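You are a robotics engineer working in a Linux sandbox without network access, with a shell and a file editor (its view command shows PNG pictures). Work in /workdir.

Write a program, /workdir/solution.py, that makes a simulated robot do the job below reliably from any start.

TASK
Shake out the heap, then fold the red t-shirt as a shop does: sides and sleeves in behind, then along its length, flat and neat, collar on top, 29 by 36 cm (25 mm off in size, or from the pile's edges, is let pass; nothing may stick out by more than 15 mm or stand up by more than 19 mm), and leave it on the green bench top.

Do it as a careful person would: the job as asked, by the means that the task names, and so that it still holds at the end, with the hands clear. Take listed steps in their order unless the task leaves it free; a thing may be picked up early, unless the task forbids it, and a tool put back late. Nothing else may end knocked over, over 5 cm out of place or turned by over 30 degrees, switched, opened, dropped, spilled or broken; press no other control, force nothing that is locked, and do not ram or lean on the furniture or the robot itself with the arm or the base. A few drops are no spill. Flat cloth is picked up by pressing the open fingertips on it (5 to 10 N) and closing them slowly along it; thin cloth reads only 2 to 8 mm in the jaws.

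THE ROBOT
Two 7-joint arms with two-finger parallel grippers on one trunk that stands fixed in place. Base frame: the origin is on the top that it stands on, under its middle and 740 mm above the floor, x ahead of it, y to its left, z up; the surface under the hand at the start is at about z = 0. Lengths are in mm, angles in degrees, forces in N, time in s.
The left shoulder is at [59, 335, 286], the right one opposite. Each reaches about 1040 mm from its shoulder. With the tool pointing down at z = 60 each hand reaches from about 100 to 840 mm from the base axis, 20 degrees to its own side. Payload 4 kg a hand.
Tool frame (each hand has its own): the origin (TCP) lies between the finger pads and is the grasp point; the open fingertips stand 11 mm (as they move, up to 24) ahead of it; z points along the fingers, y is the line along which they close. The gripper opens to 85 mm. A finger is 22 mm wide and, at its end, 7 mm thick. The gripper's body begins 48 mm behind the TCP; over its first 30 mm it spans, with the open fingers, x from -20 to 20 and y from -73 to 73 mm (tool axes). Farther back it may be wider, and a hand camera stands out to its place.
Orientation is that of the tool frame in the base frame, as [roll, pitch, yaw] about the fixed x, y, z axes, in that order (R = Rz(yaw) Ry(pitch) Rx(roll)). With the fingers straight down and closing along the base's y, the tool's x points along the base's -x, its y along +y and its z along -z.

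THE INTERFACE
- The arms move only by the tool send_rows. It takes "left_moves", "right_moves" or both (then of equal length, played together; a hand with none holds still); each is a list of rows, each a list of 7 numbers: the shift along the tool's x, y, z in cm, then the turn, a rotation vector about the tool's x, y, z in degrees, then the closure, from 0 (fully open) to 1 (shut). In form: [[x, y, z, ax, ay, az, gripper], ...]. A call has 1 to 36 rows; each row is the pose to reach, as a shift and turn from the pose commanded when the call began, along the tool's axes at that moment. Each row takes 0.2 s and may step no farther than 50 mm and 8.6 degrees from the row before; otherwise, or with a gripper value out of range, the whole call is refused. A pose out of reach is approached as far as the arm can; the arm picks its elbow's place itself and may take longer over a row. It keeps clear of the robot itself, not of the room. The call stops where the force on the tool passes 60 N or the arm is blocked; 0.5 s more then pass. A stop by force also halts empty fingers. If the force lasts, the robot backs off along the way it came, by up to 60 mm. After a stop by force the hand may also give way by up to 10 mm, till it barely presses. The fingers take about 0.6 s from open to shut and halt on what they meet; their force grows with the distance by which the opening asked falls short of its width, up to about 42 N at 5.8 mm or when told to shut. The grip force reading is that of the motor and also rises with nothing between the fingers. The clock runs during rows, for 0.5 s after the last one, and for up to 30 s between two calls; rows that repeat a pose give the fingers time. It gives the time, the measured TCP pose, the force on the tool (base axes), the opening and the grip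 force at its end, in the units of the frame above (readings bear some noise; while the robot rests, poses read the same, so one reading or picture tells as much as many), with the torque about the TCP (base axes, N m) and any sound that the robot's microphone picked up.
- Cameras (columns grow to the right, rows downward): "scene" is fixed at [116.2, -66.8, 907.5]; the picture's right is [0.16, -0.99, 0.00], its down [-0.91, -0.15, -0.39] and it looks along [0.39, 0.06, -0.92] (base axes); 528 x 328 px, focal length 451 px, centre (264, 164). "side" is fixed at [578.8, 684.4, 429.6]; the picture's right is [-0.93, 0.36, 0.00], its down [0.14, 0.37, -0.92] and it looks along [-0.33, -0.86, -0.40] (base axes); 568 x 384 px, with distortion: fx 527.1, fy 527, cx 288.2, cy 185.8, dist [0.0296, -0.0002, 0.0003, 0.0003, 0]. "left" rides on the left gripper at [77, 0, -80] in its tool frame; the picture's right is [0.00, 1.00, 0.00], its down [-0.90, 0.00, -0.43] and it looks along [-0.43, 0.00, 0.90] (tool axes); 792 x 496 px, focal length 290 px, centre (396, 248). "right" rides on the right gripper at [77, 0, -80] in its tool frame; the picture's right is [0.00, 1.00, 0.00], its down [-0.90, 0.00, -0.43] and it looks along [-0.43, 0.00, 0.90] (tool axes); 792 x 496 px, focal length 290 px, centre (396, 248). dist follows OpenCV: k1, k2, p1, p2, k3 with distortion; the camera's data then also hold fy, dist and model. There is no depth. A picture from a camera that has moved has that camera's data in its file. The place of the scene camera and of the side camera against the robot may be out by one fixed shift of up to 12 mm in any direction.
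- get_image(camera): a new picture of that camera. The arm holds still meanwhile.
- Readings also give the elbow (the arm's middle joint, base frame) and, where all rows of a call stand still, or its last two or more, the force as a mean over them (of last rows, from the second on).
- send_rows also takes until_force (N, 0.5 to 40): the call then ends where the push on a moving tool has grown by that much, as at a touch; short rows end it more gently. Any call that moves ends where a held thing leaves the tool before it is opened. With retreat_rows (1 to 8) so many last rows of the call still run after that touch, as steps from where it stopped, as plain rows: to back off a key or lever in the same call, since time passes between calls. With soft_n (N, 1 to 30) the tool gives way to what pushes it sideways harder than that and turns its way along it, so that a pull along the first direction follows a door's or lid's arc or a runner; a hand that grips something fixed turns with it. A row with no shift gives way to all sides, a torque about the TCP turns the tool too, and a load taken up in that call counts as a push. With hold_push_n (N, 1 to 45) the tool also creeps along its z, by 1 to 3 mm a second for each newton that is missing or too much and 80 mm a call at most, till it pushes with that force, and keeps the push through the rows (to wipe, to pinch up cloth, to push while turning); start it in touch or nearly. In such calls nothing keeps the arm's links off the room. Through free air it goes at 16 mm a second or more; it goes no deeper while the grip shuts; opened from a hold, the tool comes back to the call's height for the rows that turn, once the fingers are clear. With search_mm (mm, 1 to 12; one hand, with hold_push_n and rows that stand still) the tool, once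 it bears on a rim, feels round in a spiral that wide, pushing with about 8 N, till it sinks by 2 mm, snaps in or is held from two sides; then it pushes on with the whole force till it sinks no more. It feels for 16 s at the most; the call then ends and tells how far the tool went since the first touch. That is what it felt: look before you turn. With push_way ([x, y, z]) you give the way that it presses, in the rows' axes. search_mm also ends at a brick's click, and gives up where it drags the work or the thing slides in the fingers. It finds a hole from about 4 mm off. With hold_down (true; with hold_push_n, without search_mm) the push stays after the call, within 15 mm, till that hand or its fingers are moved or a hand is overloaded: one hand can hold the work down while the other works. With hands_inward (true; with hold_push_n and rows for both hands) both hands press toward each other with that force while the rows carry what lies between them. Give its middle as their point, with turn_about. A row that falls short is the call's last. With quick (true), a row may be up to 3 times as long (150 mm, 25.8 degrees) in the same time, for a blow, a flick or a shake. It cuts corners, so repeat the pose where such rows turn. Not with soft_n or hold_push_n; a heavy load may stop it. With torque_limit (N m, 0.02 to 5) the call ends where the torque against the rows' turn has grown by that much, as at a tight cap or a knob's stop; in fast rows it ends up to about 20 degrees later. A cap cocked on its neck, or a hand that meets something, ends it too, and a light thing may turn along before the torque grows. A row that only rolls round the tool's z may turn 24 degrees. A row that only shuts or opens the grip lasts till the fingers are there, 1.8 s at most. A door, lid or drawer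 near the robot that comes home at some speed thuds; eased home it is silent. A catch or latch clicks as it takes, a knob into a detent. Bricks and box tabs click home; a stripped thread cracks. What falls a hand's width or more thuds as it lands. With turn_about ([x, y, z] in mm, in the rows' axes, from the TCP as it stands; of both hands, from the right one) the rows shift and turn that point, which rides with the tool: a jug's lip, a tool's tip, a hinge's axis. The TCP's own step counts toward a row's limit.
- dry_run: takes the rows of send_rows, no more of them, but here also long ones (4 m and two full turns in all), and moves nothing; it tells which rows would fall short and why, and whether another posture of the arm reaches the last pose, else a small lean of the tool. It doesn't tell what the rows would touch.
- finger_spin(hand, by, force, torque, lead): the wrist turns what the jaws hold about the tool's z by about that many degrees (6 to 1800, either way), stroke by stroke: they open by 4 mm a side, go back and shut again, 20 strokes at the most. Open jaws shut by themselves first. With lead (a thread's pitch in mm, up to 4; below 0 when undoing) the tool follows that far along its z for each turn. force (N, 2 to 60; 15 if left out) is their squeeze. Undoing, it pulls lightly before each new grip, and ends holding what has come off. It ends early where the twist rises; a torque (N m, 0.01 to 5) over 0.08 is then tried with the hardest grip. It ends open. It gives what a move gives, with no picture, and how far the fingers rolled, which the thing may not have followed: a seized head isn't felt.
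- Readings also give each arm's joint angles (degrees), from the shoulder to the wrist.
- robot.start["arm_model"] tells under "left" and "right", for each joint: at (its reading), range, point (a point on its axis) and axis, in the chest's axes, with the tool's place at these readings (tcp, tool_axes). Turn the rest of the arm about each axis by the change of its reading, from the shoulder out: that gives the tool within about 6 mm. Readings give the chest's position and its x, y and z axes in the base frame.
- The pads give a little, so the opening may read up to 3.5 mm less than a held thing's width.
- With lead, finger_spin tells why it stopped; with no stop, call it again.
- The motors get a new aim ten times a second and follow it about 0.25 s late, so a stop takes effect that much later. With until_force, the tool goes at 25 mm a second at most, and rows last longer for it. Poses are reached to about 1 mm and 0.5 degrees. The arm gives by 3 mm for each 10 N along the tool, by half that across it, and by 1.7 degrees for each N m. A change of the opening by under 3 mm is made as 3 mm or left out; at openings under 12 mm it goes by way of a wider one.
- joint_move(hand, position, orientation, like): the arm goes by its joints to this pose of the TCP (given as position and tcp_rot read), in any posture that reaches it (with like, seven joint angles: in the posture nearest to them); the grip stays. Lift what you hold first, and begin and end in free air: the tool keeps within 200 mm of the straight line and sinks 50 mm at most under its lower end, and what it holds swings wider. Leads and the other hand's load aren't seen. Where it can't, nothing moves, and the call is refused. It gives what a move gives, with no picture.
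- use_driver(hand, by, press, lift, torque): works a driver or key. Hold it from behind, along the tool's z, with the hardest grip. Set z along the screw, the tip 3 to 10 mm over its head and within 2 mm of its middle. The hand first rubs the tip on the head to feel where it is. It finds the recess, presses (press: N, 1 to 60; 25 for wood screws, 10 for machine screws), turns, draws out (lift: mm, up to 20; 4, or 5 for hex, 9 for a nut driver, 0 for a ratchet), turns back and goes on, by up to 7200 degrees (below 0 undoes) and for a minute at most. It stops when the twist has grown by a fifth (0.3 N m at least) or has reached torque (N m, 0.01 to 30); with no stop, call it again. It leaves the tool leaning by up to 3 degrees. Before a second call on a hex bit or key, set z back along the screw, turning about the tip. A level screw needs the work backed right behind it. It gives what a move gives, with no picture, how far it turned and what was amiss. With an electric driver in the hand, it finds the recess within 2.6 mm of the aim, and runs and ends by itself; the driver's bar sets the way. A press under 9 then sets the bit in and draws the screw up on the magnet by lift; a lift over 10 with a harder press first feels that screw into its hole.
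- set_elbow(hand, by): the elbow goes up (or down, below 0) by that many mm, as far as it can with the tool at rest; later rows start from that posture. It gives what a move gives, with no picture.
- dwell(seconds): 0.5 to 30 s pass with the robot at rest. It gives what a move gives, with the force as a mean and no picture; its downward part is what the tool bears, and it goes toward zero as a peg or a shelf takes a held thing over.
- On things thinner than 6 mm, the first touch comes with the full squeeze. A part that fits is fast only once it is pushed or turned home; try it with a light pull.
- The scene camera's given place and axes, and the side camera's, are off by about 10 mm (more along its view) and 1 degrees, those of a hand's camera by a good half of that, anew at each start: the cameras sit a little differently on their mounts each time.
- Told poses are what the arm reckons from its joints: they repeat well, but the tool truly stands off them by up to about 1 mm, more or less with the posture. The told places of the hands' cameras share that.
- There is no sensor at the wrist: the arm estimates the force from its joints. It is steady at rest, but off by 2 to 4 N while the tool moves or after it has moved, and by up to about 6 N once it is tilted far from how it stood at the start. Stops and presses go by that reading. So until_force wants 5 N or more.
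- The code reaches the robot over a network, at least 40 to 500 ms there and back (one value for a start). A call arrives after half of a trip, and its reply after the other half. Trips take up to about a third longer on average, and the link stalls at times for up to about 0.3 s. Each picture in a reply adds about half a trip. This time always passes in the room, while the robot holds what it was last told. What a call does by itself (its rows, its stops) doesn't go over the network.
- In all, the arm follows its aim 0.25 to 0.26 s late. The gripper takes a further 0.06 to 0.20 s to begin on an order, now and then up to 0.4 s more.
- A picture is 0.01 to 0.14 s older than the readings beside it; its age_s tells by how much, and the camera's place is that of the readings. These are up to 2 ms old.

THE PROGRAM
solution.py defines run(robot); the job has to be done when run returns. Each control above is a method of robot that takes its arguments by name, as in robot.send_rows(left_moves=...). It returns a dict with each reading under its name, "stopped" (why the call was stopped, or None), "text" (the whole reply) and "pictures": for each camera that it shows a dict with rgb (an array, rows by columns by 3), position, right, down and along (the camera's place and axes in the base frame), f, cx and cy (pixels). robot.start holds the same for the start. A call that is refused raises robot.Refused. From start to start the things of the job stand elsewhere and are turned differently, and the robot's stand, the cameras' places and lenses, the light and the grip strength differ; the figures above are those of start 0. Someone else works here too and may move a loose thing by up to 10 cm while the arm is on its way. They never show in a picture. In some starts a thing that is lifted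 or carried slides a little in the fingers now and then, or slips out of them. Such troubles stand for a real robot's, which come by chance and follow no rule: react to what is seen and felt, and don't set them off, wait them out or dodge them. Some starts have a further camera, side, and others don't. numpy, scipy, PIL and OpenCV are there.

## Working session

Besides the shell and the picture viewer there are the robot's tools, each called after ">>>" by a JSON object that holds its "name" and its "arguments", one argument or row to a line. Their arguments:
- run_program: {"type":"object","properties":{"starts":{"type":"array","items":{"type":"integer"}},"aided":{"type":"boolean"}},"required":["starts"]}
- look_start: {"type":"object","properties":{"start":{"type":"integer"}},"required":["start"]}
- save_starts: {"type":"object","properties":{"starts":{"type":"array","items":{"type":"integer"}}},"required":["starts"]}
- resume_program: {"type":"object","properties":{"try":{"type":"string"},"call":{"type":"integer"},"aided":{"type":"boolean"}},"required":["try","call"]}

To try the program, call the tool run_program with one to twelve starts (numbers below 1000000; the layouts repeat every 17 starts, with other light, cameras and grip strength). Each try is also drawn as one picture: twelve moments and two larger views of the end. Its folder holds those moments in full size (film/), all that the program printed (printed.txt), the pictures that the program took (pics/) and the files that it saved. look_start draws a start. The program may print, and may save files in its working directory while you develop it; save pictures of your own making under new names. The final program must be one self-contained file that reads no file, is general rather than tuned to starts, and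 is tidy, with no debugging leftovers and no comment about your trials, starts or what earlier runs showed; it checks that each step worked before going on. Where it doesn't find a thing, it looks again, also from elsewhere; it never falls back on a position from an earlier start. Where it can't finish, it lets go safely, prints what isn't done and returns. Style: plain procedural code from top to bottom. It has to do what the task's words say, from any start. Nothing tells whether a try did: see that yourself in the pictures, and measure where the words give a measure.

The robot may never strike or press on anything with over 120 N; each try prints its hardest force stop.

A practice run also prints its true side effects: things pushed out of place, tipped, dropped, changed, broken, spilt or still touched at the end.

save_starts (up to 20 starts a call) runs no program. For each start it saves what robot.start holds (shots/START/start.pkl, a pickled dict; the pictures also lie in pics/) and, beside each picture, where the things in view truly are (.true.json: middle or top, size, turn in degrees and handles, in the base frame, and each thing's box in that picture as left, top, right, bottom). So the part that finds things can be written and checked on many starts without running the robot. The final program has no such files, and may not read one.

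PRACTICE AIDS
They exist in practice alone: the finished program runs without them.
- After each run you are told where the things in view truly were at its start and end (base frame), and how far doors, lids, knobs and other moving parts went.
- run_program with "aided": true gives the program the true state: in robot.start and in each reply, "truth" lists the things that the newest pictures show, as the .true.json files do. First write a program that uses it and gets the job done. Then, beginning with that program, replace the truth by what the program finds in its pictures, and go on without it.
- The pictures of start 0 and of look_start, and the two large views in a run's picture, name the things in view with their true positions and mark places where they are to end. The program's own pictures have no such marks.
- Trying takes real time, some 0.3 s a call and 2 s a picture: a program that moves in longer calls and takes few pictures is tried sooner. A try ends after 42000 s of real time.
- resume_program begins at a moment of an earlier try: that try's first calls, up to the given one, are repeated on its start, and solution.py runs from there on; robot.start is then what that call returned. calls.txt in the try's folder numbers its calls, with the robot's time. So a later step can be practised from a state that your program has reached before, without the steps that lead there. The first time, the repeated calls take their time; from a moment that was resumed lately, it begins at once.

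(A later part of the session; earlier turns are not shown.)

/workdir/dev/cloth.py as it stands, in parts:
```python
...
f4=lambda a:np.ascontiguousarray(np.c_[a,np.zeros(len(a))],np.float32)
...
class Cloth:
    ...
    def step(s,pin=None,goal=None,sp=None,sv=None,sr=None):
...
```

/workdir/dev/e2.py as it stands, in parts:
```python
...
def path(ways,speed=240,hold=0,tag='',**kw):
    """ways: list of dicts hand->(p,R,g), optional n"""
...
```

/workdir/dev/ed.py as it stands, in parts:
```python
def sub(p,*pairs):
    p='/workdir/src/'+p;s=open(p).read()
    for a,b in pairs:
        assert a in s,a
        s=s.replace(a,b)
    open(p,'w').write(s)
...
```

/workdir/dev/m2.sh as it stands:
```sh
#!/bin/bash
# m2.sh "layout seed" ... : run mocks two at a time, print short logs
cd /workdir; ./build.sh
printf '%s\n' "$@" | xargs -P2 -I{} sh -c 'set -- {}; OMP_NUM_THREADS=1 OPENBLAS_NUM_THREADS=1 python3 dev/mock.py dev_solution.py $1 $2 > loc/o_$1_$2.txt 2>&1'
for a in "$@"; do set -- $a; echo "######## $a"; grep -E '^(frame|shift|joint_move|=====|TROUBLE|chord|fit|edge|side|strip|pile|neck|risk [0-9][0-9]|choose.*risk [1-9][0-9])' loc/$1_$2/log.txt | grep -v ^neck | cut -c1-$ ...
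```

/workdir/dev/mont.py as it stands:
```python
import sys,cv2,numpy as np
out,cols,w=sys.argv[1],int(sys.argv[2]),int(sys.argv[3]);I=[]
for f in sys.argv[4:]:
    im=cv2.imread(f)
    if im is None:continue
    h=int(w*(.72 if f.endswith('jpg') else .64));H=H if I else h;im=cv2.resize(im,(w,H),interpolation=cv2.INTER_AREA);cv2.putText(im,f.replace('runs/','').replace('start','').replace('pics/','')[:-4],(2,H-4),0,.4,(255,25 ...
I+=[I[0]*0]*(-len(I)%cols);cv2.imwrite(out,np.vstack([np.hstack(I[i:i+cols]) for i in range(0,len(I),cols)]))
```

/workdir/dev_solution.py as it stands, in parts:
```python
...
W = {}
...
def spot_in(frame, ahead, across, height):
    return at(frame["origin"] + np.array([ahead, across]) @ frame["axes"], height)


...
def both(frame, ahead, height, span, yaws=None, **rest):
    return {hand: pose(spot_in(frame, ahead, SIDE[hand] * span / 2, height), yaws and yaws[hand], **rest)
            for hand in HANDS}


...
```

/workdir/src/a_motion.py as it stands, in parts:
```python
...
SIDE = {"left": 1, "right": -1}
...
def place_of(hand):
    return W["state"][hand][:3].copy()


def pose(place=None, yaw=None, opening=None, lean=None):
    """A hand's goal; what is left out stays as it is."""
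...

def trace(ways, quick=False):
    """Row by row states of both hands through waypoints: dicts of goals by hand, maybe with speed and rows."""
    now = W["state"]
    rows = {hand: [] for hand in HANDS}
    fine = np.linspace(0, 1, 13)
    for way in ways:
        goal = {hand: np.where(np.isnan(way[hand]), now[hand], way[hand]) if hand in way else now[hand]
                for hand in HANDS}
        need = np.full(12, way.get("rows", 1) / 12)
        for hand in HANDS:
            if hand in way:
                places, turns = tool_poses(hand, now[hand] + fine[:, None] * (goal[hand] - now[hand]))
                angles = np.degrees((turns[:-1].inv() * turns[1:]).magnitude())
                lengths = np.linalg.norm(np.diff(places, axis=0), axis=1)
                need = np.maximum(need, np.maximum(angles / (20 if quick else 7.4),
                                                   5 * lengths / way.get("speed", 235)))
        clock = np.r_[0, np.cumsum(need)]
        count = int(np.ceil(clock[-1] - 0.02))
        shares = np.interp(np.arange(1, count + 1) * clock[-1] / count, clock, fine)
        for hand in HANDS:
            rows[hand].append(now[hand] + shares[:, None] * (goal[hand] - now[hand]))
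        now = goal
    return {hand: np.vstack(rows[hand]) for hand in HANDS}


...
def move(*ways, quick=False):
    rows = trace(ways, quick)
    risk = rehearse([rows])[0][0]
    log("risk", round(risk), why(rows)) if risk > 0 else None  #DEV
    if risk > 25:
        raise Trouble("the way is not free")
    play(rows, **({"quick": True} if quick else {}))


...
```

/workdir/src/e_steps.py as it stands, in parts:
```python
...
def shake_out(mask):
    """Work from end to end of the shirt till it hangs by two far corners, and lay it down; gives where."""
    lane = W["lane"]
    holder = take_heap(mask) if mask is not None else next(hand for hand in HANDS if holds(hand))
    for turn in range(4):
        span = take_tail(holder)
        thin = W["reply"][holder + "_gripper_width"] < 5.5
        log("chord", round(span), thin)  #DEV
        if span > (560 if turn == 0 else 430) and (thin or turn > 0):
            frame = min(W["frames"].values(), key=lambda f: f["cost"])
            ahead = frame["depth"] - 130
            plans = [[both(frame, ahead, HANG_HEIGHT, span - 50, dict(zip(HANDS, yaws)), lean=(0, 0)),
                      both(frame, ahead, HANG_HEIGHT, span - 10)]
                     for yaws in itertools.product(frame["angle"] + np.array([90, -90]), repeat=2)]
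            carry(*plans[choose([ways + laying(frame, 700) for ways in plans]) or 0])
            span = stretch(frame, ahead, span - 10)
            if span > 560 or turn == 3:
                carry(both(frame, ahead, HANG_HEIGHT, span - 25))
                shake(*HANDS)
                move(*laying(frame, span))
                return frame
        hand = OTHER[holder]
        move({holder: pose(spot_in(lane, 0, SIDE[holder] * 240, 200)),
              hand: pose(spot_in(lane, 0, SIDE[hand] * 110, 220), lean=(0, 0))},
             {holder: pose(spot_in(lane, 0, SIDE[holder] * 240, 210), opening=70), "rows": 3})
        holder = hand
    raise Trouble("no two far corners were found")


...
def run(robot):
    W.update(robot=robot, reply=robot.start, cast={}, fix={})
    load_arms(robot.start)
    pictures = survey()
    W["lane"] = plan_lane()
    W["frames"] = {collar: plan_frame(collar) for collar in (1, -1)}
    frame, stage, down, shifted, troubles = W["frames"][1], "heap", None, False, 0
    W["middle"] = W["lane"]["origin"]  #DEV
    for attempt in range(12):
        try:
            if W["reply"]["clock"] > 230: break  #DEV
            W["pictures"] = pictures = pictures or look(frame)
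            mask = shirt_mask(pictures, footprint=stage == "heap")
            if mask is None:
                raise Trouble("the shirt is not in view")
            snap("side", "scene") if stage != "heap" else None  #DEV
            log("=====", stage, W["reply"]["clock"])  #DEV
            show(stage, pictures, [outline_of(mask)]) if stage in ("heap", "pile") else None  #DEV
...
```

```bash
cd /workdir && cat dev/mock.py
```

```text
import sys,os,pickle,json,time,importlib.util,numpy as np,cv2
sys.path.insert(0,'/workdir/dev')
from kin import *
import cloth as CL
from cloth import f4,draw,soup
HB=np.array([[0,45,-60,28],[0,-45,-60,28],[0,0,-100,44],[80,0,-82,22],[-45,0,-110,24],[55,24,-155,26],[55,-24,-155,26],[0,0,-170,46],[0,0,-240,50],[0,0,-310,54]],float)
def tipz(w):return 11+53*(np.cos(np.arcsin((w/2-5.1)/57))-.755)
BT=np.array([[0,1,3],[0,3,2],[4,5,7],[4,7,6],[0,1,5],[0,5,4],[2,3,7],[2,7,6],[0,2,6],[0,6,4],[1,3,7],[1,7,5]])
BV=np.array([[a,b,c] for a in(-1,1) for b in(-1,1) for c in(-1,1)])
def box(c,h):return (c+BV*h)[BT]
def tube(a,b,r,n=10):
    a,b=np.array(a,float),np.array(b,float);d=(b-a)/np.linalg.norm(b-a);u=np.cross(d,[.3,.5,.81]);u/=np.linalg.norm(u);v=np.cross(d,u);t=np.linspace(0,2*np.pi,n+1);o=r*(np.outer(np.cos(t),u)+np.outer(np.sin(t),v));T=[]
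    m=max(1,int(np.linalg.norm(b-a)/70));L=np.linspace(a,b,m+1)
    for i in range(n):
        for p,q in zip(L,L[1:]):T+=[[p+o[i],p+o[i+1],q+o[i]],[q+o[i],q+o[i+1],p+o[i+1]]]
        T+=[[a,a+o[i],a+o[i+1]],[b,b+o[i],b+o[i+1]]]
    return np.array(T)
def heap(seed):
    f=f'/workdir/dev/heaps/{seed}.npy'
    if not os.path.exists(f):
        os.makedirs('/workdir/dev/heaps',exist_ok=True);c=CL.Cloth();rng=np.random.default_rng(seed)
        if seed%2:c.x[:,0]*=-1;c.x[:,2]=10-c.x[:,2]
        i=np.argsort(np.linalg.norm(c.P[:,:2]-c.P[rng.integers(c.n),:2],axis=1))[:2];a=c.x[i,:3].copy();m=a.mean(0)
        for k in range(170):c.step(i,a+(np.array([0,0,900])-m)*min(1,(k+1)/130))
        c.pl=f4(np.array([[0,0,1.]]+[[np.cos(t),np.sin(t),0] for t in np.arange(8)*np.pi/4]))
        for k in range(200):
            c.pd=np.float32([c.h/2]+[-max(120,330-4*k)]*8);c.step(i,a-m+[50*np.cos(k*.09),50*np.sin(k*.13),900-k*3.9])
        c.pl=c.pl[:1].copy();c.pd=c.pd[:1].copy()
        for k in range(60):c.step()
        np.save(f,c.x)
    return np.load(f)
class Robot:
    class Refused(Exception):pass
    def __init__(s,n,seed=0,aided=True,state=None,**ck):
        d=pickle.load(open(f'/workdir/shots/{n}/start.pkl','rb'));s.M=d['arm_model'];s.clock=0;s.aided=aided;s.rng=rng=np.random.default_rng(seed*100+n)
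        tr=json.load(open(f'/workdir/shots/{n}/pics/000_scene.true.json'))['things'];s.b=b=tr[0];a=np.radians(b['yaw'])
        s.u=np.array([np.cos(a),np.sin(a),0]);s.v=np.array([np.sin(a),-np.cos(a),0]);s.wall=s.v@b['top']+390;s.end=s.u@b['top']+639
        s.c=c=CL.Cloth(**ck);x=heap(seed)[:,:3];x=Rot.from_euler('z',rng.uniform(0,6.3)).apply(x-x.mean(0)*[1,1,0])+np.array(tr[1]['centre'])*[1,1,0];x-=s.v*max(0,(x@s.v).max()-s.wall+5);c.x=f4(x)
        if state is not None:c.x=f4(state(s))
        c.pl=f4(np.array([[0,0,1],-s.v]));c.pd=np.float32([c.h/2,-s.wall+2])
        s.q={h:np.array(d[h+'_joint angles']) for h in('left','right')};s.cmd={h:fk(s.M[h],s.q[h])[:2] for h in s.q};s.w={h:85. for h in s.q};s.g={h:85. for h in s.q};s.held={h:None for h in s.q};s.w0=dict(s.w)
        s.cams={k:v for k,v in d['pictures'].items() if k in('scene','side')};s.err={k:(rng.normal(0,3 if k in s.q else 7,3),Rot.from_rotvec(rng.normal(0,.3 if k in s.q else .6,3),degrees=True).as_matrix()) for k in d['pictures']}
        s.still=99;s.awake=0;s.film=[];s.ev=[];s.cpu=None;s.comp=0;s.lastsp=None;s.slip=float(os.environ.get('SLIP',0));s.lost=False;s.layers=1;s.sticky=None
        s.fixed=np.array([[60,y,z,48] for y in(330,-330) for z in range(0,300,30)]+[[0,0,z,48] for z in(0,30,60,90)]+[[-.2*(z-90),0,z,22] for z in range(110,900,25)],float)
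        s.start={**s.rep(),'arm_model':s.M,'chest position':[0,0,286.],'pictures':{k:s.pic(k) for k in d['pictures']}};s.cpu=time.process_time()
    def truth(s):
        c=s.c;x=c.x[:,:3].astype(float);m=np.zeros((400,400),np.uint8)
        for t in ((x[:,:2]-x[:,:2].mean(0))/4+200)[c.T].astype(np.int32):cv2.fillConvexPoly(m,t,1)
        A=c.P[c.T[c.side>0],:2];u,v=A[:,1]-A[:,0],A[:,2]-A[:,0];A=np.abs(u[:,0]*v[:,1]-u[:,1]*v[:,0]).sum()/2
        return [s.b,dict(name='red t-shirt',centre=x.mean(0).round().tolist(),own_corners=x[c.corners].round().tolist(),neck=x[c.neck].round().tolist(),top_z=round(x[:,2].max()),lies_open=round(m.sum()*16/A,2))]
    def rep(s,stopped=None):
        r={'stopped':stopped,'clock':round(s.clock,1),'pictures':{},'text':''}
        if s.aided:r['truth']=s.truth()
        F=s.forces()
        for h in s.q:
            p,Rm,P,A=fk(s.M[h],s.q[h]);r[h+'_position']=np.round(p,1).tolist();r[h+'_tcp_rot']=Rot.from_matrix(Rm).as_euler('xyz',degrees=True).round(1).tolist();r[h+'_force']=(F[h]+s.rng.normal(0,1.0,3)).round(1).tolist()
            r[h+'_gripper_width']=round(max(s.w[h],4.3 if s.held[h] else 0),1);r[h+'_joint angles']=s.q[h].round(1).tolist();r[h+'_elbow']=P[3].tolist()
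        s.cpu=time.process_time();return r
    def forces(s):
        F={h:np.zeros(3) for h in s.q}
        if all(s.held.values()):
            i,j=s.held['left'][0],s.held['right'][0];c=s.c;d=c.x[i,None,:3]-c.x[j,:3];L=np.linalg.norm(d,axis=2);e=(L-np.linalg.norm(c.P[i,None,:2]-c.P[j,:2],axis=2)*1.01).max()
            f=max(0,e)*.3*d.mean((0,1))/L.mean();F={'left':-f,'right':f}
        for h in s.q:
            p,Rm,_,_=fk(s.M[h],s.q[h]);F[h][2]+=max(0,3-(p+Rm[:,2]*tipz(s.w[h]))[2])*3.3
        return F
    def balls(s,h):
        p,Rm,P,A=fk(s.M[h],s.q[h]);B=[np.c_[p+HB[:,:3]@Rm.T,HB[:,3]]]
        for a,b in((P[5],P[3]),(P[3],P[1])):B.append(np.c_[np.linspace(a,b,7)[1:],[48]*6])
        return np.vstack(B),p,Rm
    def tick(s,T=.1):
        "advance 0.1 s to the present q"
        c=s.c;n=int(round(T/.02));B={h:s.balls(h) for h in s.q};pin=[];goal=[]
        for h in s.q:
            _,p,Rm=B[h];w=s.w[h];s.w[h]+=np.clip(s.g[h]-w,-140*T,140*T);loc=(c.x[:,:3]-p)@Rm
            if s.held[h] and s.w[h]>w and s.w[h]>9:s.held[h]=None
            if s.w[h]<w and w>8 and not s.held[h]:
                tz=tipz(w);k=(np.abs(loc[:,0])<14)&(np.abs(loc[:,1])<w/2+3)&(loc[:,2]<tz+(1 if p[2]>45 else 4))&(loc[:,2]>tz-40)
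                if k.any():
                    i=np.nonzero(k)[0];s.held[h]=(i,loc[i].copy(),w,p[2]<45);s.ev.append(f'{s.clock:.1f} {h} holds {len(i)} at {c.P[i].mean(0).round().tolist()} spread {np.ptp(c.P[i,:2],axis=0).round().tolist()}')
            if s.held[h] and s.slip and s.w[h]<1 and p[2]>80 and s.rng.random()<s.slip*T:s.held[h]=None;s.lost=True;s.ev.append(f'{s.clock:.1f} {h} SLIP')
            if s.held[h]:
                i,l,w0,flat=s.held[h];k=max(s.w[h],9)/w0;l2=l*[1,k,1];l2[:,2]+=tipz(s.w[h])-tipz(w0)
                if flat:l2[:,2]-=np.maximum(w0/2+3-np.abs(l[:,1]),0)*np.sqrt(max(0,1-k*k))*.9
                pin+=list(i);goal+=list(p+l2@Rm.T)
        if all(s.held.values()) and np.linalg.norm(s.forces()['left'][:2])>30:h=('left','right')[s.rng.integers(2)];s.held[h]=None;s.lost=True;s.ev.append(f'{s.clock:.1f} {h} TORN');pin=[];goal=[]
        sp=np.vstack([B['left'][0],B['right'][0],s.fixed]);old=s.lastsp if s.lastsp is not None else sp;s.lastsp=sp;s.clock+=T
        for h in s.q:
            b=B[h][0];gap=min((s.wall-b[:,:3]@s.v-b[:,3]).min(),(b[:,:3]@s.u-b[:,3]-s.end+1278).min(),(b[:,2]-b[:,3]).min())
            if gap<0 and not(s.ev and 'HIT' in s.ev[-1]):s.ev.append(f'{s.clock:.1f} {h} HIT room {gap:.0f}')
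        a,b=B['left'][0],B['right'][0];gap=(np.linalg.norm(a[:,None,:3]-b[:,:3],axis=2)-a[:,3:]-b[:,3]).min()
        if gap<0 and not(s.ev and 'HIT' in s.ev[-1]):s.ev.append(f'{s.clock:.1f} HIT arms {gap:.0f}')
        nearby=min(np.linalg.norm(c.x[::5,:3]-B[h][1],axis=1).min() for h in s.q)<70
        if pin or nearby:s.still=min(s.still,0)
        if s.still<.8:
            s.awake+=T;pin=np.array(pin,int);a=c.x[pin,:3].copy();x0=c.x.copy();sv=f4((sp-old)[:,:3]/T)
            for k in range(n):c.step(pin,a+(np.array(goal).reshape(-1,3)-a)*(k+1)/n,f4(old[:,:3]+(sp-old)[:,:3]*k/n),sv,np.float32(sp[:,3]-6))
            s.still=s.still+T if np.abs(c.x-x0).max()<3 else 0
    def enter(s):
        t=time.process_time()-s.cpu;s.comp+=t
        for k in range(int(np.ceil(min(t,3)/.1))):s.tick()
    def snap(s):
        cam=dict(position=np.array([380,0,2600.])+s.u*(s.end-640)*.5,right=-s.u,down=-s.v,along=np.array([0,0,-1.]),f=640,cx=160,cy=100);cam['position']=s.u*(s.end-500)+s.v*(s.wall-370)+[0,0,2600]
        im=s.render(cam,(320,220),True,thin=True);cv2.putText(im,f'{s.clock:.0f}',(2,12),0,.45,(255,255,255));s.film.append(im)
    def send_rows(s,left_moves=None,right_moves=None,quick=False,hold_push_n=None,until_force=None,**k):
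        s.enter();mv={h:np.array(m) for h,m in(('left',left_moves),('right',right_moves)) if m is not None};n=len(list(mv.values())[0]);c0=dict(s.cmd);stop=None
        for h,m in mv.items():
            z=np.vstack([np.zeros(7),m]);R=Rot.from_rotvec(z[:,3:6],degrees=True);k=3 if quick else 1;da=np.degrees((R[:-1].inv()*R[1:]).magnitude()).max();dp=np.linalg.norm(np.diff(z[:,:3],axis=0),axis=1).max()
            if n>36 or len(m)!=n or dp>5*k or da>8.6*k or m[:,6].min()<0 or m[:,6].max()>1:raise s.Refused(f'row too long {dp} {da}')
        for i in range(n):
            q1={};dq=0
            for h,m in mv.items():
                p=c0[h][0]+c0[h][1]@m[i,:3]*10;R=c0[h][1]@Rot.from_rotvec(m[i,3:6],degrees=True).as_matrix();s.g[h]=85*(1-m[i,6])
                if hold_push_n:p[2]=1-R[2,2]*tipz(s.g[h])
                q1[h],e=ik(s.M[h],s.q[h],p,R,8);s.cmd[h]=(p,R) if e<3 else fk(s.M[h],q1[h])[:2];dq=max(dq,np.abs(q1[h]-s.q[h]).max())
                if e>5 and not(s.ev and 'SHORT' in s.ev[-1]):s.ev.append(f'{s.clock:.1f} {h} SHORT {e:.0f} {q1[h].round()}')
            k=max(2,int(np.ceil(dq/7.5)));q0=dict(s.q)
            for j in range(k):
                for h in q1:s.q[h]=q0[h]+(q1[h]-q0[h])*(j+1)/k
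                s.tick()
            f=max(np.linalg.norm(x) for x in s.forces().values())
            if f>60 or(until_force and f>until_force):stop='force';break
            if s.lost:stop='the held thing left the tool';s.lost=False;break
        if stop:s.cmd={h:fk(s.M[h],s.q[h])[:2] for h in s.q}
        for j in range(6):s.tick()
        s.snap();return s.rep(stop)
    def dwell(s,seconds):
        s.enter()
        for j in range(int(seconds*10)):s.tick()
        return s.rep()
    def set_elbow(s,hand,by):
        s.enter();m=s.M[hand];q=s.q[hand];p,R,P,A=fk(m,q);z0=P[3,2];sg=np.sign(by)
        for it in range(150):
            _,_,P,A=fk(m,q);nv=np.linalg.svd(jac(p,P,A))[2][-1];z=[fk(m,q+nv*d)[2][3,2] for d in(1.5,-1.5)];k=int(np.argmax(np.array(z)*sg))
            if (z[k]-P[3,2])*sg<=0 or (P[3,2]-z0)*sg>=abs(by):break
            q,_=ik(m,q+nv*(1.5,-1.5)[k],p,R)
        s.q[hand]=q
        for j in range(16):s.tick()
        return s.rep()
    def joint_move(s,hand,position,orientation,like):
        s.enter();s.q[hand],e=ik(s.M[hand],np.array(like,float),np.array(position),Rot.from_euler('xyz',orientation,degrees=True).as_matrix(),60);s.lastsp=None
        for j in range(50):s.tick()
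        return s.rep()
    def render(s,cam,size,tint=False,thin=False):
        W,H=size;X,Y=np.meshgrid((np.arange(W,dtype=np.float32)-cam['cx'])/cam['f'],(np.arange(H,dtype=np.float32)-cam['cy'])/cam['f']);o=cam['position']
        comp=lambda a:X*np.float32(cam['right']@a)+Y*np.float32(cam['down']@a)+np.float32(cam['along']@a)
        du,dv,dz=comp(s.u),comp(s.v),comp(np.array([0,0,1.]));t=np.where(dz<-1e-4,-o[2]/np.minimum(dz,-1e-4),1e5);tw=np.where(dv>1e-4,(s.wall-o@s.v)/np.maximum(dv,1e-4),1e5);tt=np.minimum(t,tw)
        U,Vv,Z=o@s.u+du*tt,o@s.v+dv*tt,o[2]+dz*tt;lab=np.where(tw<t,np.where(Z<240,1,2),np.where((Vv<s.wall-780)|(U<s.end-1278)|(tt>9e4),3,np.where(U>s.end,4,0)))
        img=np.float32([[72,102,72,0],[66,32,10,0],[112,108,80,0],[80,72,55,0],[100,48,22,0]])[lab];zb=(1/tt).astype(np.float32)
        if not thin:
            if not hasattr(s,'tex'):s.tex=sum(cv2.resize(s.rng.normal(0,a,(n,n)).astype(np.float32),(700,700),interpolation=cv2.INTER_CUBIC) for n,a in((15,.05),(40,.035),(100,.025),(250,.012)))
            img*=(1+cv2.remap(s.tex,np.float32(U/3+350),np.float32(Vv/3+350),1,borderMode=cv2.BORDER_REFLECT))[...,None]
        CL.draw_cloth(s.c,cam,img,zb,tint);parts=[(tube([0,0,0],[0,0,90],48),120),(tube([0,0,90],[-160,0,900],16),70),(tube(s.u*(s.end-1140)+s.v*(s.wall-263),s.u*(s.end-1140)+s.v*(s.wall-263)+[0,0,60],105),[50,68,105])]
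        for h in s.q:
            p,Rm,P,A=fk(s.M[h],s.q[h]);w=s.w[h];tz=tipz(w);k=.3 if thin else 1
            parts+=[(tube(P[0]*[1,1,0],P[1]+[0,0,40],46),170),(tube(P[1],P[3],46*k),170),(tube(P[3],P[5],44*k),170),(tube(P[5],p-Rm[:,2]*142,42*k),170)]
            G=[tube([0,0,-142],[0,0,-66],30*k)]+[box(np.array([0,g*(w/2+4),tz-19]),[11,4,19]) for g in(1,-1)]+[tube([0,g*(w/2+10),tz-38],[0,g*(w/4+42),-62],12) for g in(1,-1)]
            if np.linalg.norm(p-o)>130:G+=[box(np.array([80,0,-85]),[14,14,14]),box(np.array([50,0,-155]),[28*k,45*k,12])]
            parts.append((np.vstack(G)@Rm.T+p,35))
        for T,col in parts:
            n=np.cross(T[:,1]-T[:,0],T[:,2]-T[:,0]);sh=.6+.4*np.abs(n@[.3,.25,.92])/(np.linalg.norm(n,axis=1)+1e-9);draw(cam,T.reshape(-1,3),np.repeat(sh[:,None]*np.ones(3)*col,3,0),np.arange(T.size//3).reshape(-1,3),img,zb)
        if not thin:img=cv2.GaussianBlur(img,(0,0),.8)+s.rng.normal(0,2,(H,W,1)).astype(np.float32)
        return np.ascontiguousarray(img[...,:3].clip(0,255).astype(np.uint8))
    def pic(s,k):
        if k in s.q:
            p,R,_,_=fk(s.M[k],s.q[k]);cam=dict(position=p+R@[77,0,-80],right=R@[0,1.,0],down=R@[-.9021,0,-.4315],along=R@[-.4315,0,.9021],f=289.5,cx=396.,cy=248.);size=(792,496)
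        else:cam={a:b for a,b in s.cams[k].items() if a not in('rgb','dist')};R=np.eye(3);size=s.cams[k]['rgb'].shape[1::-1]
        d,E=s.err[k];E=R@E@R.T;true={**cam,'position':cam['position']+R@d,**{a:E@cam[a] for a in('right','down','along')}}
        return {**cam,'age_s':.05,'rgb':s.render(true,size)}
    def get_image(s,camera):
        s.enter();s.tick();r={'stopped':None,'pictures':{camera:s.pic(camera)}}
        if s.aided:r['truth']=s.truth()
        s.cpu=time.process_time();return r
    def savefilm(s,f,cols=5,last=40):
        F=s.film[-last:] or [np.zeros((220,320,3),np.uint8)];F=F+[F[0]*0]*(-len(F)%cols);cv2.imwrite(f,np.vstack([np.hstack(F[i:i+cols]) for i in range(0,len(F),cols)])[:,:,::-1])
def load(f):
    sp=importlib.util.spec_from_file_location('sol',f);m=importlib.util.module_from_spec(sp);sp.loader.exec_module(m);return m
if __name__=='__main__':
    m=load(os.path.abspath(sys.argv[1]));n,seed=int(sys.argv[2]),int(sys.argv[3]);d=f'/workdir/loc/{n}_{seed}';os.makedirs(d,exist_ok=True);os.chdir(d);os.system('rm -f *')
    r=Robot(n,seed);t0=time.time()
    try:m.run(r)
    finally:
        r.savefilm('film.png');print(*r.ev,sep='\n');print('clock',round(r.clock),'awake',round(r.awake),'compute',round(r.comp,1),'real',round(time.time()-t0))
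```

```bash
cd /workdir && cat dev/ed.py && sed -n 1,60p dev/cloth.py | cut -c1-220 && cat > /tmp/e.py <<'EOF'
import sys; sys.path.insert(0,'/workdir/dev')
from ed import *
sub('src/a_motion.py',
 ('def trace(ways, quick=False):','def trace(ways, quick=False, parts=12):'),
 ('fine = np.linspace(0, 1, 13)','fine = np.linspace(0, 1, parts + 1)'),
 ('need = np.full(12, way.get("rows", 1) / 12)','need = np.full(parts, way.get("rows", 1) / parts)'),
 ('    rows = trace(ways, quick)\n','    rows = trace(ways, quick, 96)\n'))
sub('src/e_steps.py',
 ('''        move({holder: pose(spot_in(lane, 0, SIDE[holder] * 240, 200)),
              hand: pose(spot_in(lane, 0, SIDE[hand] * 110, 220), lean=(0, 0))},
             {holder: pose(spot_in(lane, 0, SIDE[holder] * 240, 210), opening=70), "rows": 3})
''','''        if place_of(hand)[2] > HOVER:
            move(both(lane, 0, 300, 320, lean=(0, 0)))
        move({holder: pose(place_of(holder) + [0, 0, 4], opening=70), "rows": 3})
'''),
 ('''        if place_of(hand)[2] > HOVER:
            move(both(lane, 0, 300, 320, lean=(0, 0)))
''','''        move(both(lane, 0, 250, min(span - 60, 400), lean=(0, 0)))
'''))
EOF
python3 /tmp/e.py
```

```text
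def sub(p,*pairs):
    p='/workdir/src/'+p;s=open(p).read()
    for a,b in pairs:
        assert a in s,a
        s=s.replace(a,b)
    open(p,'w').write(s)
def fn(p,name,new):
    "replace a whole top-level function"
    import re
    p='/workdir/src/'+p;s=open(p).read();m=re.search(r'^def '+name+r'\(.*?(?=\n\n\n|\n*\Z)',s,re.S|re.M);assert m,name
    open(p,'w').write(s[:m.start()]+new.strip('\n')+s[m.end():])
import numpy as np,cv2
from scipy.spatial import Delaunay
from jit import *
f4=lambda a:np.ascontiguousarray(np.c_[a,np.zeros(len(a))],np.float32)
@jit
def boxes(x:V,v:V,el:I,k:int,n:int,lo:V,hi:V,vm:float,dt:float,pad:float):
    for e in range(n):
        a=1e9;b=-1e9
        for j in range(k):
            i=el[e*k+j];p=x[i];q=p+(v[i]-vm)*dt
            a=min(a,min(p,q));b=max(b,max(p,q))
        lo[e]=a-pad;hi[e]=b+pad
@jit
def sweep(lo:V,hi:V,kl:F,kh:F,ids:I,n:int,ne:int,nt:int,el:I,rest:V,out:I,cap:int):
    m=0
    for a in range(n):
        la=lo[a];ha=hi[a];top=kh[a];ia=ids[a]
        for b in range(a+1,n):
            if kl[b]>top:break
            if anylt(min(ha-lo[b],hi[b]-la),0.0):continue
            ib=ids[b];p=ia;q=ib
            if ne>0:
                i0=el[p*2];i1=el[p*2+1];j0=el[q*2];j1=el[q*2+1]
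                if i0==j0 or i0==j1 or i1==j0 or i1==j1:continue
                i2=j0;i3=j1
            else:
                if p<nt:p=ib;q=ia
                if p<nt or q>=nt:continue
                i0=p-nt;i1=el[q*3];i2=el[q*3+1];i3=el[q*3+2]
                if i0==i1 or i0==i2 or i0==i3:continue
            if m<cap:
                out[m*4]=i0;out[m*4+1]=i1;out[m*4+2]=i2;out[m*4+3]=i3;m+=1
    return m
@jit
def narrow(x:V,v:V,gh:I,c:I,n:int,ee:int,ci:I,cw:V,cn:V,m:int,cap:int,h:float,dt:float):
    for k in range(n):
        i0=c[k*4];i1=c[k*4+1];i2=c[k*4+2];i3=c[k*4+3]
        if ee>0:
            d1=x[i1]-x[i0];d2=x[i3]-x[i2];r=x[i0]-x[i2]
            a=dot(d1,d1);e=dot(d2,d2);b=dot(d1,d2);f=dot(d2,r);g=dot(d1,r);den=a*e-b*b+1.0
            s=(b*f-g*e)/den
            if s<-0.05 or s>1.05:continue
            t=(a*f-b*g)/den
            if t<-0.05 or t>1.05:continue
            s=min(max(s,0.0),1.0);t=min(max((b*s+f)/e,0.0),1.0);s=min(max((b*t-g)/a,0.0),1.0)
            w0=1.0-s;w1=s;w2=t-1.0;w3=-t;nn=r+d1*s-d2*t
        else:
            d1=x[i2]-x[i1];d2=x[i3]-x[i1];r=x[i0]-x[i1]
            a=dot(d1,d1);e=dot(d2,d2);b=dot(d1,d2);f=dot(d2,r);g=dot(d1,r);den=a*e-b*b+0.001
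            s=(g*e-b*f)/den;t=(a*f-b*g)/den
            if min(min(s,t),1.0-s-t)<-0.25:continue
            if s<0.0:s=0.0;t=min(max(f/e,0.0),1.0)
            elif t<0.0:t=0.0;s=min(max(g/a,0.0),1.0)
            elif s+t>1.0:t=min(max((f-g-b+a)/(a+e-b-b),0.0),1.0);s=1.0-t
            w0=1.0;w1=s+t-1.0;w2=-s;w3=-t;nn=r-d1*s-d2*t
        dd=sqrt(dot(nn,nn)+1e-9);nn=nn/dd
        vr=dot(nn,v[i0]*w0+v[i1]*w1+v[i2]*w2+v[i3]*w3)
        if dd+min(vr,0.0)*dt*1.5>h+1.5:continue
        if m<cap:
            ci[m*4]=i0;ci[m*4+1]=i1;ci[m*4+2]=i2;ci[m*4+3]=i3Traceback (most recent call last):
  File "/tmp/e.py", line 3, in <module>
    sub('src/a_motion.py',
    ~~~^^^^^^^^^^^^^^^^^^^
     ('def trace(ways, quick=False):','def trace(ways, quick=False, parts=12):'),
     ^^^^^^^^^^^^^^^^^^^^^^^^^^^^^^^^^^^^^^^^^^^^^^^^^^^^^^^^^^^^^^^^^^^^^^^^^^^^
     ('fine = np.linspace(0, 1, 13)','fine = np.linspace(0, 1, parts + 1)'),
     ^^^^^^^^^^^^^^^^^^^^^^^^^^^^^^^^^^^^^^^^^^^^^^^^^^^^^^^^^^^^^^^^^^^^^^^
     ('need = np.full(12, way.get("rows", 1) / 12)','need = np.full(parts, way.get("rows", 1) / parts)'),
     ^^^^^^^^^^^^^^^^^^^^^^^^^^^^^^^^^^^^^^^^^^^^^^^^^^^^^^^^^^^^^^^^^^^^^^^^^^^^^^^^^^^^^^^^^^^^^^^^^^^^
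     ('    rows = trace(ways, quick)\n','    rows = trace(ways, quick, 96)\n'))
     ^^^^^^^^^^^^^^^^^^^^^^^^^^^^^^^^^^^^^^^^^^^^^^^^^^^^^^^^^^^^^^^^^^^^^^^^^^
  File "/workdir/dev/ed.py", line 2, in sub
    p='/workdir/src/'+p;s=open(p).read()
                          ~~~~^^^
FileNotFoundError: [Errno 2] No such file or directory: '/workdir/src/src/a_motion.py'
```

```bash
cd /workdir && sed -i "s#sub('src/#sub('#" /tmp/e.py && python3 /tmp/e.py && sed -n '/^class Cloth/,/def step/p' dev/cloth.py | cut -c1-260
```

```text
class Cloth:
    def __init__(s,S=SHAPE,bend=0.0035,h=2.6,muc=.4,mut=.6,comp=.15,drag=.0015,damp=.6):
        s.S=S;s.P,s.T,s.side=mesh(S);P=s.P;s.n=n=len(P);s.par=(h,muc,mut,comp,drag,damp);s.h=h
        E={}
        for k,t in enumerate(s.T):
            for i in range(3):E.setdefault(tuple(sorted((t[i],t[(i+1)%3]))),[]).append((t[(i+2)%3],s.side[k]))
        rng=np.random.default_rng(0);keys=list(E);rng.shuffle(keys)
        s.ed=np.array(keys,np.int32);s.el=np.linalg.norm(P[s.ed[:,0],:2]-P[s.ed[:,1],:2],axis=1).astype(np.float32)
        be=[];bw=[];s.eo=np.array([([a for a,g in E[tuple(k)]]+[-1])[:2] for k in keys],np.int32);s.gh=np.zeros(n,np.int32);s.k=0;s.nx=0
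        for k in keys:
            for f in(1,-1):
                o=[a for a,g in E[tuple(k)] if g==f]
                if len(o)==2:
                    i=[*k,*o];w=np.linalg.svd(np.c_[P[i,:2]-P[i,:2].mean(0),np.ones(4)].T)[2][-1];be.append(i);bw+=[w,[bend]*4]
        s.be=np.array(be,np.int32);s.bw=np.array(bw,np.float32)
        s.x=f4(P*[1,1,h*.6]+[0,0,5]);s.v=s.x*0;s.xp=s.x*0;s.nr=s.x*0;s.w=np.ones((n,4),np.float32)
        s.rest=f4(P*[1,1,40]);s.pl=f4(np.array([[0,0,1.]]));s.pd=np.array([h/2],np.float32)
        s.cap=120000;s.ce=np.zeros(s.cap*4,np.int32);s.cv=s.ce.copy();s.ci=s.ce.copy();s.cw=np.zeros((s.cap*4,4),np.float32);s.cn=np.zeros((s.cap,4),np.float32);s.si=np.zeros(20000,np.int32)
        s.vi=np.arange(n,dtype=np.int32);at=lambda x,y:int(np.linalg.norm(P[:,:2]-[x,y],axis=1).argmin())
        s.corners=[at(-S['hem'],0),at(S['hem'],0),at(*S['cuff_lo']),at(-S['cuff_lo'][0],S['cuff_lo'][1])];s.neck=at(0,S['neck'][1]-S['back'])
    def box(s,el,k,vm):
        n=el.size//k;lo=np.zeros((n,4),np.float32);hi=lo.copy();boxes(s.x,s.v,el,k,n,lo,hi,vm,.024,s.h/2+1.2);return lo,hi
    def step(s,pin=None,goal=None,sp=None,sv=None,sr=None):
```

```bash
cd /workdir && grep -n "SHAPE=" dev/cloth.py | cut -c1-300 && cat > /tmp/e.py <<'EOF'
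import sys; sys.path.insert(0,'/workdir/dev')
from ed import *
sub('e_steps.py',
 ('''    for attempt in range(12):
''','''    if hasattr(robot, "preset"): frame, stage, pictures = robot.preset(W, frame, stage, pictures)  #DEV
    for attempt in range(12):
'''))
s=open('/workdir/dev/mock.py').read()
s=s.replace("    def savefilm(s","""    def preset(s,W,frame,stage,pictures):
        c=int(os.environ.get('HUNG',0))
        if not c:return frame,stage,pictures
        frame=W['frames'][c];P=s.c.P;L=P[:,1].max();t=P[:,0]+145;z=3+1.6*P[:,2]+np.clip(-t/8+.5,0,1)*(7-3.2*P[:,2]);b=np.abs(t)
        xy=frame['origin']+np.c_[b,c*(P[:,1]-L+378)]@frame['axes'];s.c.x=f4(np.c_[xy,z]);s.c.v*=0
        for k in range(40):s.c.step()
        return frame,'hung',None
    def savefilm(s""")
open('/workdir/dev/mock.py','w').write(s)
EOF
python3 /tmp/e.py; HUNG=1 dev/m2.sh "0 1" "9 1"; HUNG=-1 dev/m2.sh "0 2" "12 2"
```

```text
166:SHAPE=dict(hem=247,pit=(242,LEN-282),cuff_lo=(289,LEN-290),cuff_hi=(366,LEN-186),mid=(302,LEN-124),sho=(208,LEN-62),base=(85,LEN-20),neck=(77,LEN),front=65,back=17)
######## 0 1
frame 1 {'cost': 24, 'origin': [170, -172], 'angle': 5, 'depth': 500}
frame -1 {'cost': 31, 'origin': [146, -172], 'angle': 0, 'depth': 550}
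===== hung 25.2
fit [185, 282, 219] matched 1460 of 1480 edge 1578
edge [6, 4] bow 7 share 0.99
===== strip 41.5
strip [687, 292] [16, 5] [2, 3]
===== pile 62.6
pile [346, 364] [4, 8] [11, 10]
clock 63 awake 31 compute 4.2 real 46
######## 9 1
frame 1 {'cost': 24, 'origin': [170, -172], 'angle': 5, 'depth': 500}
frame -1 {'cost': 31, 'origin': [138, -196], 'angle': 0, 'depth': 550}
===== hung 25.5
fit [185, 281, 219] matched 1480 of 1480 edge 1578
edge [5, 3] bow 8 share 1.0
===== strip 41.8
strip [685, 290] [18, 5] [3, 2]
===== pile 65.0
pile [351, 403] [3, 9] [14, 5]
clock 65 awake 36 compute 6.2 real 53
######## 0 2
frame 1 {'cost': 24, 'origin': [170, -172], 'angle': 5, 'depth': 500}
frame -1 {'cost': 31, 'origin': [146, -172], 'angle': 0, 'depth': 550}
===== hung 24.0
fit [0, 291, -550] matched 1465 of 1480 edge 1560
edge [-2, 5] bow 6 share 0.99
===== strip 40.5
strip [693, 289] [14, 1] [2, 4]
choose 6 of 8 risk 384 rows 73 left short 201 row 32 at [194, -430, 147, -151, 47, 19, 0] q [88, 68, 59, 2, -68, 117, 65]; left joint 6 0 row 17 at [2
choose 39 of 216 risk 276 rows 73 left short 175 row 27 at [401, -365, 194, -114, 53, 25, -9] q [78, 66, 61, 2, -51, 117, 46]; left joint 6 0 row 12 a
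shift [140, -181] 0 to [301, -22] -4 8
===== strip 56.7
strip [693, 297] [13, 6] [2, 7]
===== pile 77.5
pile [358, 479] [4, 12] [14, 5]
clock 78 awake 43 compute 7.4 real 59
######## 12 2
frame 1 {'cost': 31, 'origin': [138, 428], 'angle': 0, 'depth': 550}
frame -1 {'cost': 31, 'origin': [170, 164], 'angle': 0, 'depth': 520}
===== hung 26.2
fit [0, 316, -215] matched 1470 of 1485 edge 1548
edge [1, 8] bow 8 share 0.99
===== strip 42.5
strip [692, 288] [12, 2] [4, 5]
choose 7 of 8 risk 13 rows 51 arms 3 row/balls [36, 10, 10] at [192, 346, 103, 0, 0, 0, 0] [419, 354, 106, 0, 0, 0, 0]
choose 189 of 216 risk 13 rows 51 arms 3 row/balls [36, 10, 10] at [192, 346, 103, 0, 0, 0, 0] [419, 354, 106, 0, 0, 0, 0]
shift [162, 152] 0 to [212, 142] 4 17
===== strip 57.2
strip [692, 295] [12, 3] [4, 2]
===== pile 78.3
pile [349, 419] [3, 8] [10, 3]
clock 79 awake 31 compute 7.3 real 49
```

```bash
cd /workdir && ls loc/9_1 && python3 dev/mont.py v/a.png 2 700 loc/9_1/s0[23].jpg loc/0_2/s0[23].jpg && grep -E "^#|^   " loc/9_1/log.txt | tail -42 | cut -c1-170; cat loc/o_9_1.txt
```

```text
film.png
log.txt
s01.jpg
s02.jpg
s03.jpg
    r [427, -466, 9, -85, 0, 0, 0] F [-0.3, 1.2, 1.0] w 4.3 q [-12, 37, 12, 117, -16, 27, -50]
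    T [[280, -483, 14], [447, -481, 14], [403, -43, 37], [298, -81, 6]] [275, 193, 1] 0.54 50
#split:1224 rows 4 clock 37.4 dt 1.5 real 2 miss 0  
    l [324, 93, 9, -85, 42, 0, 0] F [0.7, -0.1, -0.5] w 42.0 q [37, 35, -7, 124, 10, 22, 34]
    r [417, -467, 9, -85, 42, 0, 0] F [1.6, -0.2, 1.2] w 42.0 q [-13, 36, 12, 119, -16, 26, -49]
    T [[282, -486, 10], [367, -488, 6], [301, -73, 13], [300, -79, 6]] [275, 193, 1] 0.52 48
#split:1224 rows 6 clock 39.3 dt 1.9 real 2 miss 0  
    l [264, 88, 110, -85, 42, 0, 0] F [0.9, -1.6, 0.1] w 42.0 q [41, 17, -10, 125, 5, 38, 30]
    r [357, -472, 110, -85, 42, 0, 0] F [0.5, -0.8, 1.3] w 42.0 q [-12, 18, 18, 123, -9, 40, -50]
    T [[281, -484, 9], [366, -488, 6], [303, -70, 13], [299, -79, 6]] [275, 193, 1] 0.53 48
#travel:748 rows 9 clock 41.8 dt 2.5 real 3 miss 0  
    l [431, 62, 450, -85, 85, 0, 0] F [-0.3, -0.7, -0.7] w 85.0 q [31, 17, -7, 58, 2, 99, 48]
    r [517, -352, 450, -85, 85, 0, 0] F [0.8, -0.5, 0.8] w 85.0 q [6, 17, 15, 58, -5, 100, -78]
    T [[283, -487, 7], [366, -487, 6], [307, -68, 13], [299, -79, 6]] [275, 193, 1] 0.53 48
#reach_for:809 rows 15 clock 48.4 dt 6.6 real 10 miss 1  
    l [396, 171, 110, 3, 42, 0, 0] F [-1.7, 0.9, 1.8] w 42.0 q [32, 22, 10, 116, -5, 42, -23]
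    r [167, 146, 110, 3, 42, 0, 0] F [0.0, 0.5, 0.1] w 42.0 q [65, 36, -19, 92, 14, 54, -86]
    T [[281, -486, 7], [365, -485, 6], [315, -62, 13], [299, -78, 6]] [274, 192, 1] 0.54 47
#pinch:840 rows 13 clock 52.1 dt 3.7 real 5 miss 1  
    l [397, 150, 18, 3, 0, 0, 0] F [0.8, 0.7, 0.4] w 4.3 q [33, 35, 7, 119, -9, 27, -22]
    r [168, 125, 18, 3, 0, 0, 0] F [-1.3, 0.1, 1.4] w 4.3 q [66, 43, -16, 101, 18, 39, -89]
    T [[281, -487, 7], [365, -482, 6], [327, -61, 11], [300, -79, 6]] [277, 152, 2] 0.51 75
#split:1224 rows 10 clock 54.8 dt 2.7 real 4 miss 0  
    l [413, -132, 260, 3, 0, 0, 0] F [2.2, 0.3, 1.1] w 4.3 q [58, 40, 11, 54, -7, 87, -52]
    r [184, -146, 250, 3, 0, 0, 0] F [-0.6, 0.4, 1.1] w 4.3 q [34, -10, -18, 121, -3, 68, -47]
    T [[283, -488, 11], [383, -480, 6], [344, -166, 81], [285, -151, 63]] [294, -117, 246] 0.32 311
#split:1224 rows 13 clock 58.1 dt 3.3 real 5 miss 1  
    l [430, -415, 13, 3, 0, 0, 0] F [-1.6, -0.3, -0.4] w 4.3 q [66, 72, 10, 36, -12, 49, -62]
    r [199, -417, 13, 3, 0, 0, 0] F [-1.2, 0.8, 1.2] w 4.3 q [-20, 33, 17, 140, -17, 29, 54]
    T [[253, -500, 39], [559, -482, 31], [365, -271, 8], [279, -247, 9]] [312, -393, 27] 0.33 74
#split:1224 rows 4 clock 59.6 dt 1.5 real 2 miss 1  
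    l [430, -425, 13, 3, 42, 0, 0] F [-0.2, -0.2, -0.4] w 42.0 q [66, 72, 10, 36, -12, 48, -62]
    r [200, -427, 13, 3, 42, 0, 0] F [0.4, 0.1, 0.9] w 42.0 q [-22, 32, 17, 140, -16, 28, 57]
    T [[220, -510, 49], [555, -483, 32], [364, -266, 6], [289, -249, 7]] [320, -509, 6] 0.35 79
#split:1224 rows 5 clock 61.3 dt 1.7 real 3 miss 1  
    l [434, -485, 110, 3, 42, 0, 0] F [0.8, -0.4, 2.6] w 42.0 q [68, 67, 10, 35, -13, 42, -64]
    r [204, -487, 110, 3, 42, 0, 0] F [2.3, 0.9, -0.6] w 42.0 q [-26, 7, 24, 140, -5, 36, 57]
    T [[212, -517, 41], [554, -483, 32], [367, -266, 6], [290, -251, 7]] [326, -512, 6] 0.36 81
#travel:748 rows 15 clock 65.0 dt 3.7 real 5 miss 0  
    l [431, 62, 450, -85, 85, 0, 0] F [0.2, 0.6, 1.1] w 85.0 q [34, 17, -4, 58, 1, 99, 48]
    r [517, -352, 450, 95, 85, 0, 0] F [-0.1, -0.2, 1.8] w 85.0 q [-2, 17, 2, 58, 0, 99, 98]
    T [[200, -518, 38], [551, -483, 33], [369, -262, 6], [290, -254, 6]] [335, -511, 6] 0.36 78
30.1 left holds 3 at [270.0, 582.0, 0.0] spread [24.0, 0.0]
30.1 right holds 3 at [226.0, 22.0, 0.0] spread [37.0, 4.0]
49.7 left holds 7 at [133.0, 662.0, 0.0] spread [98.0, 43.0]
49.7 right holds 6 at [-123.0, 664.0, 0.0] spread [81.0, 43.0]
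clock 65 awake 36 compute 6.2 real 53
```

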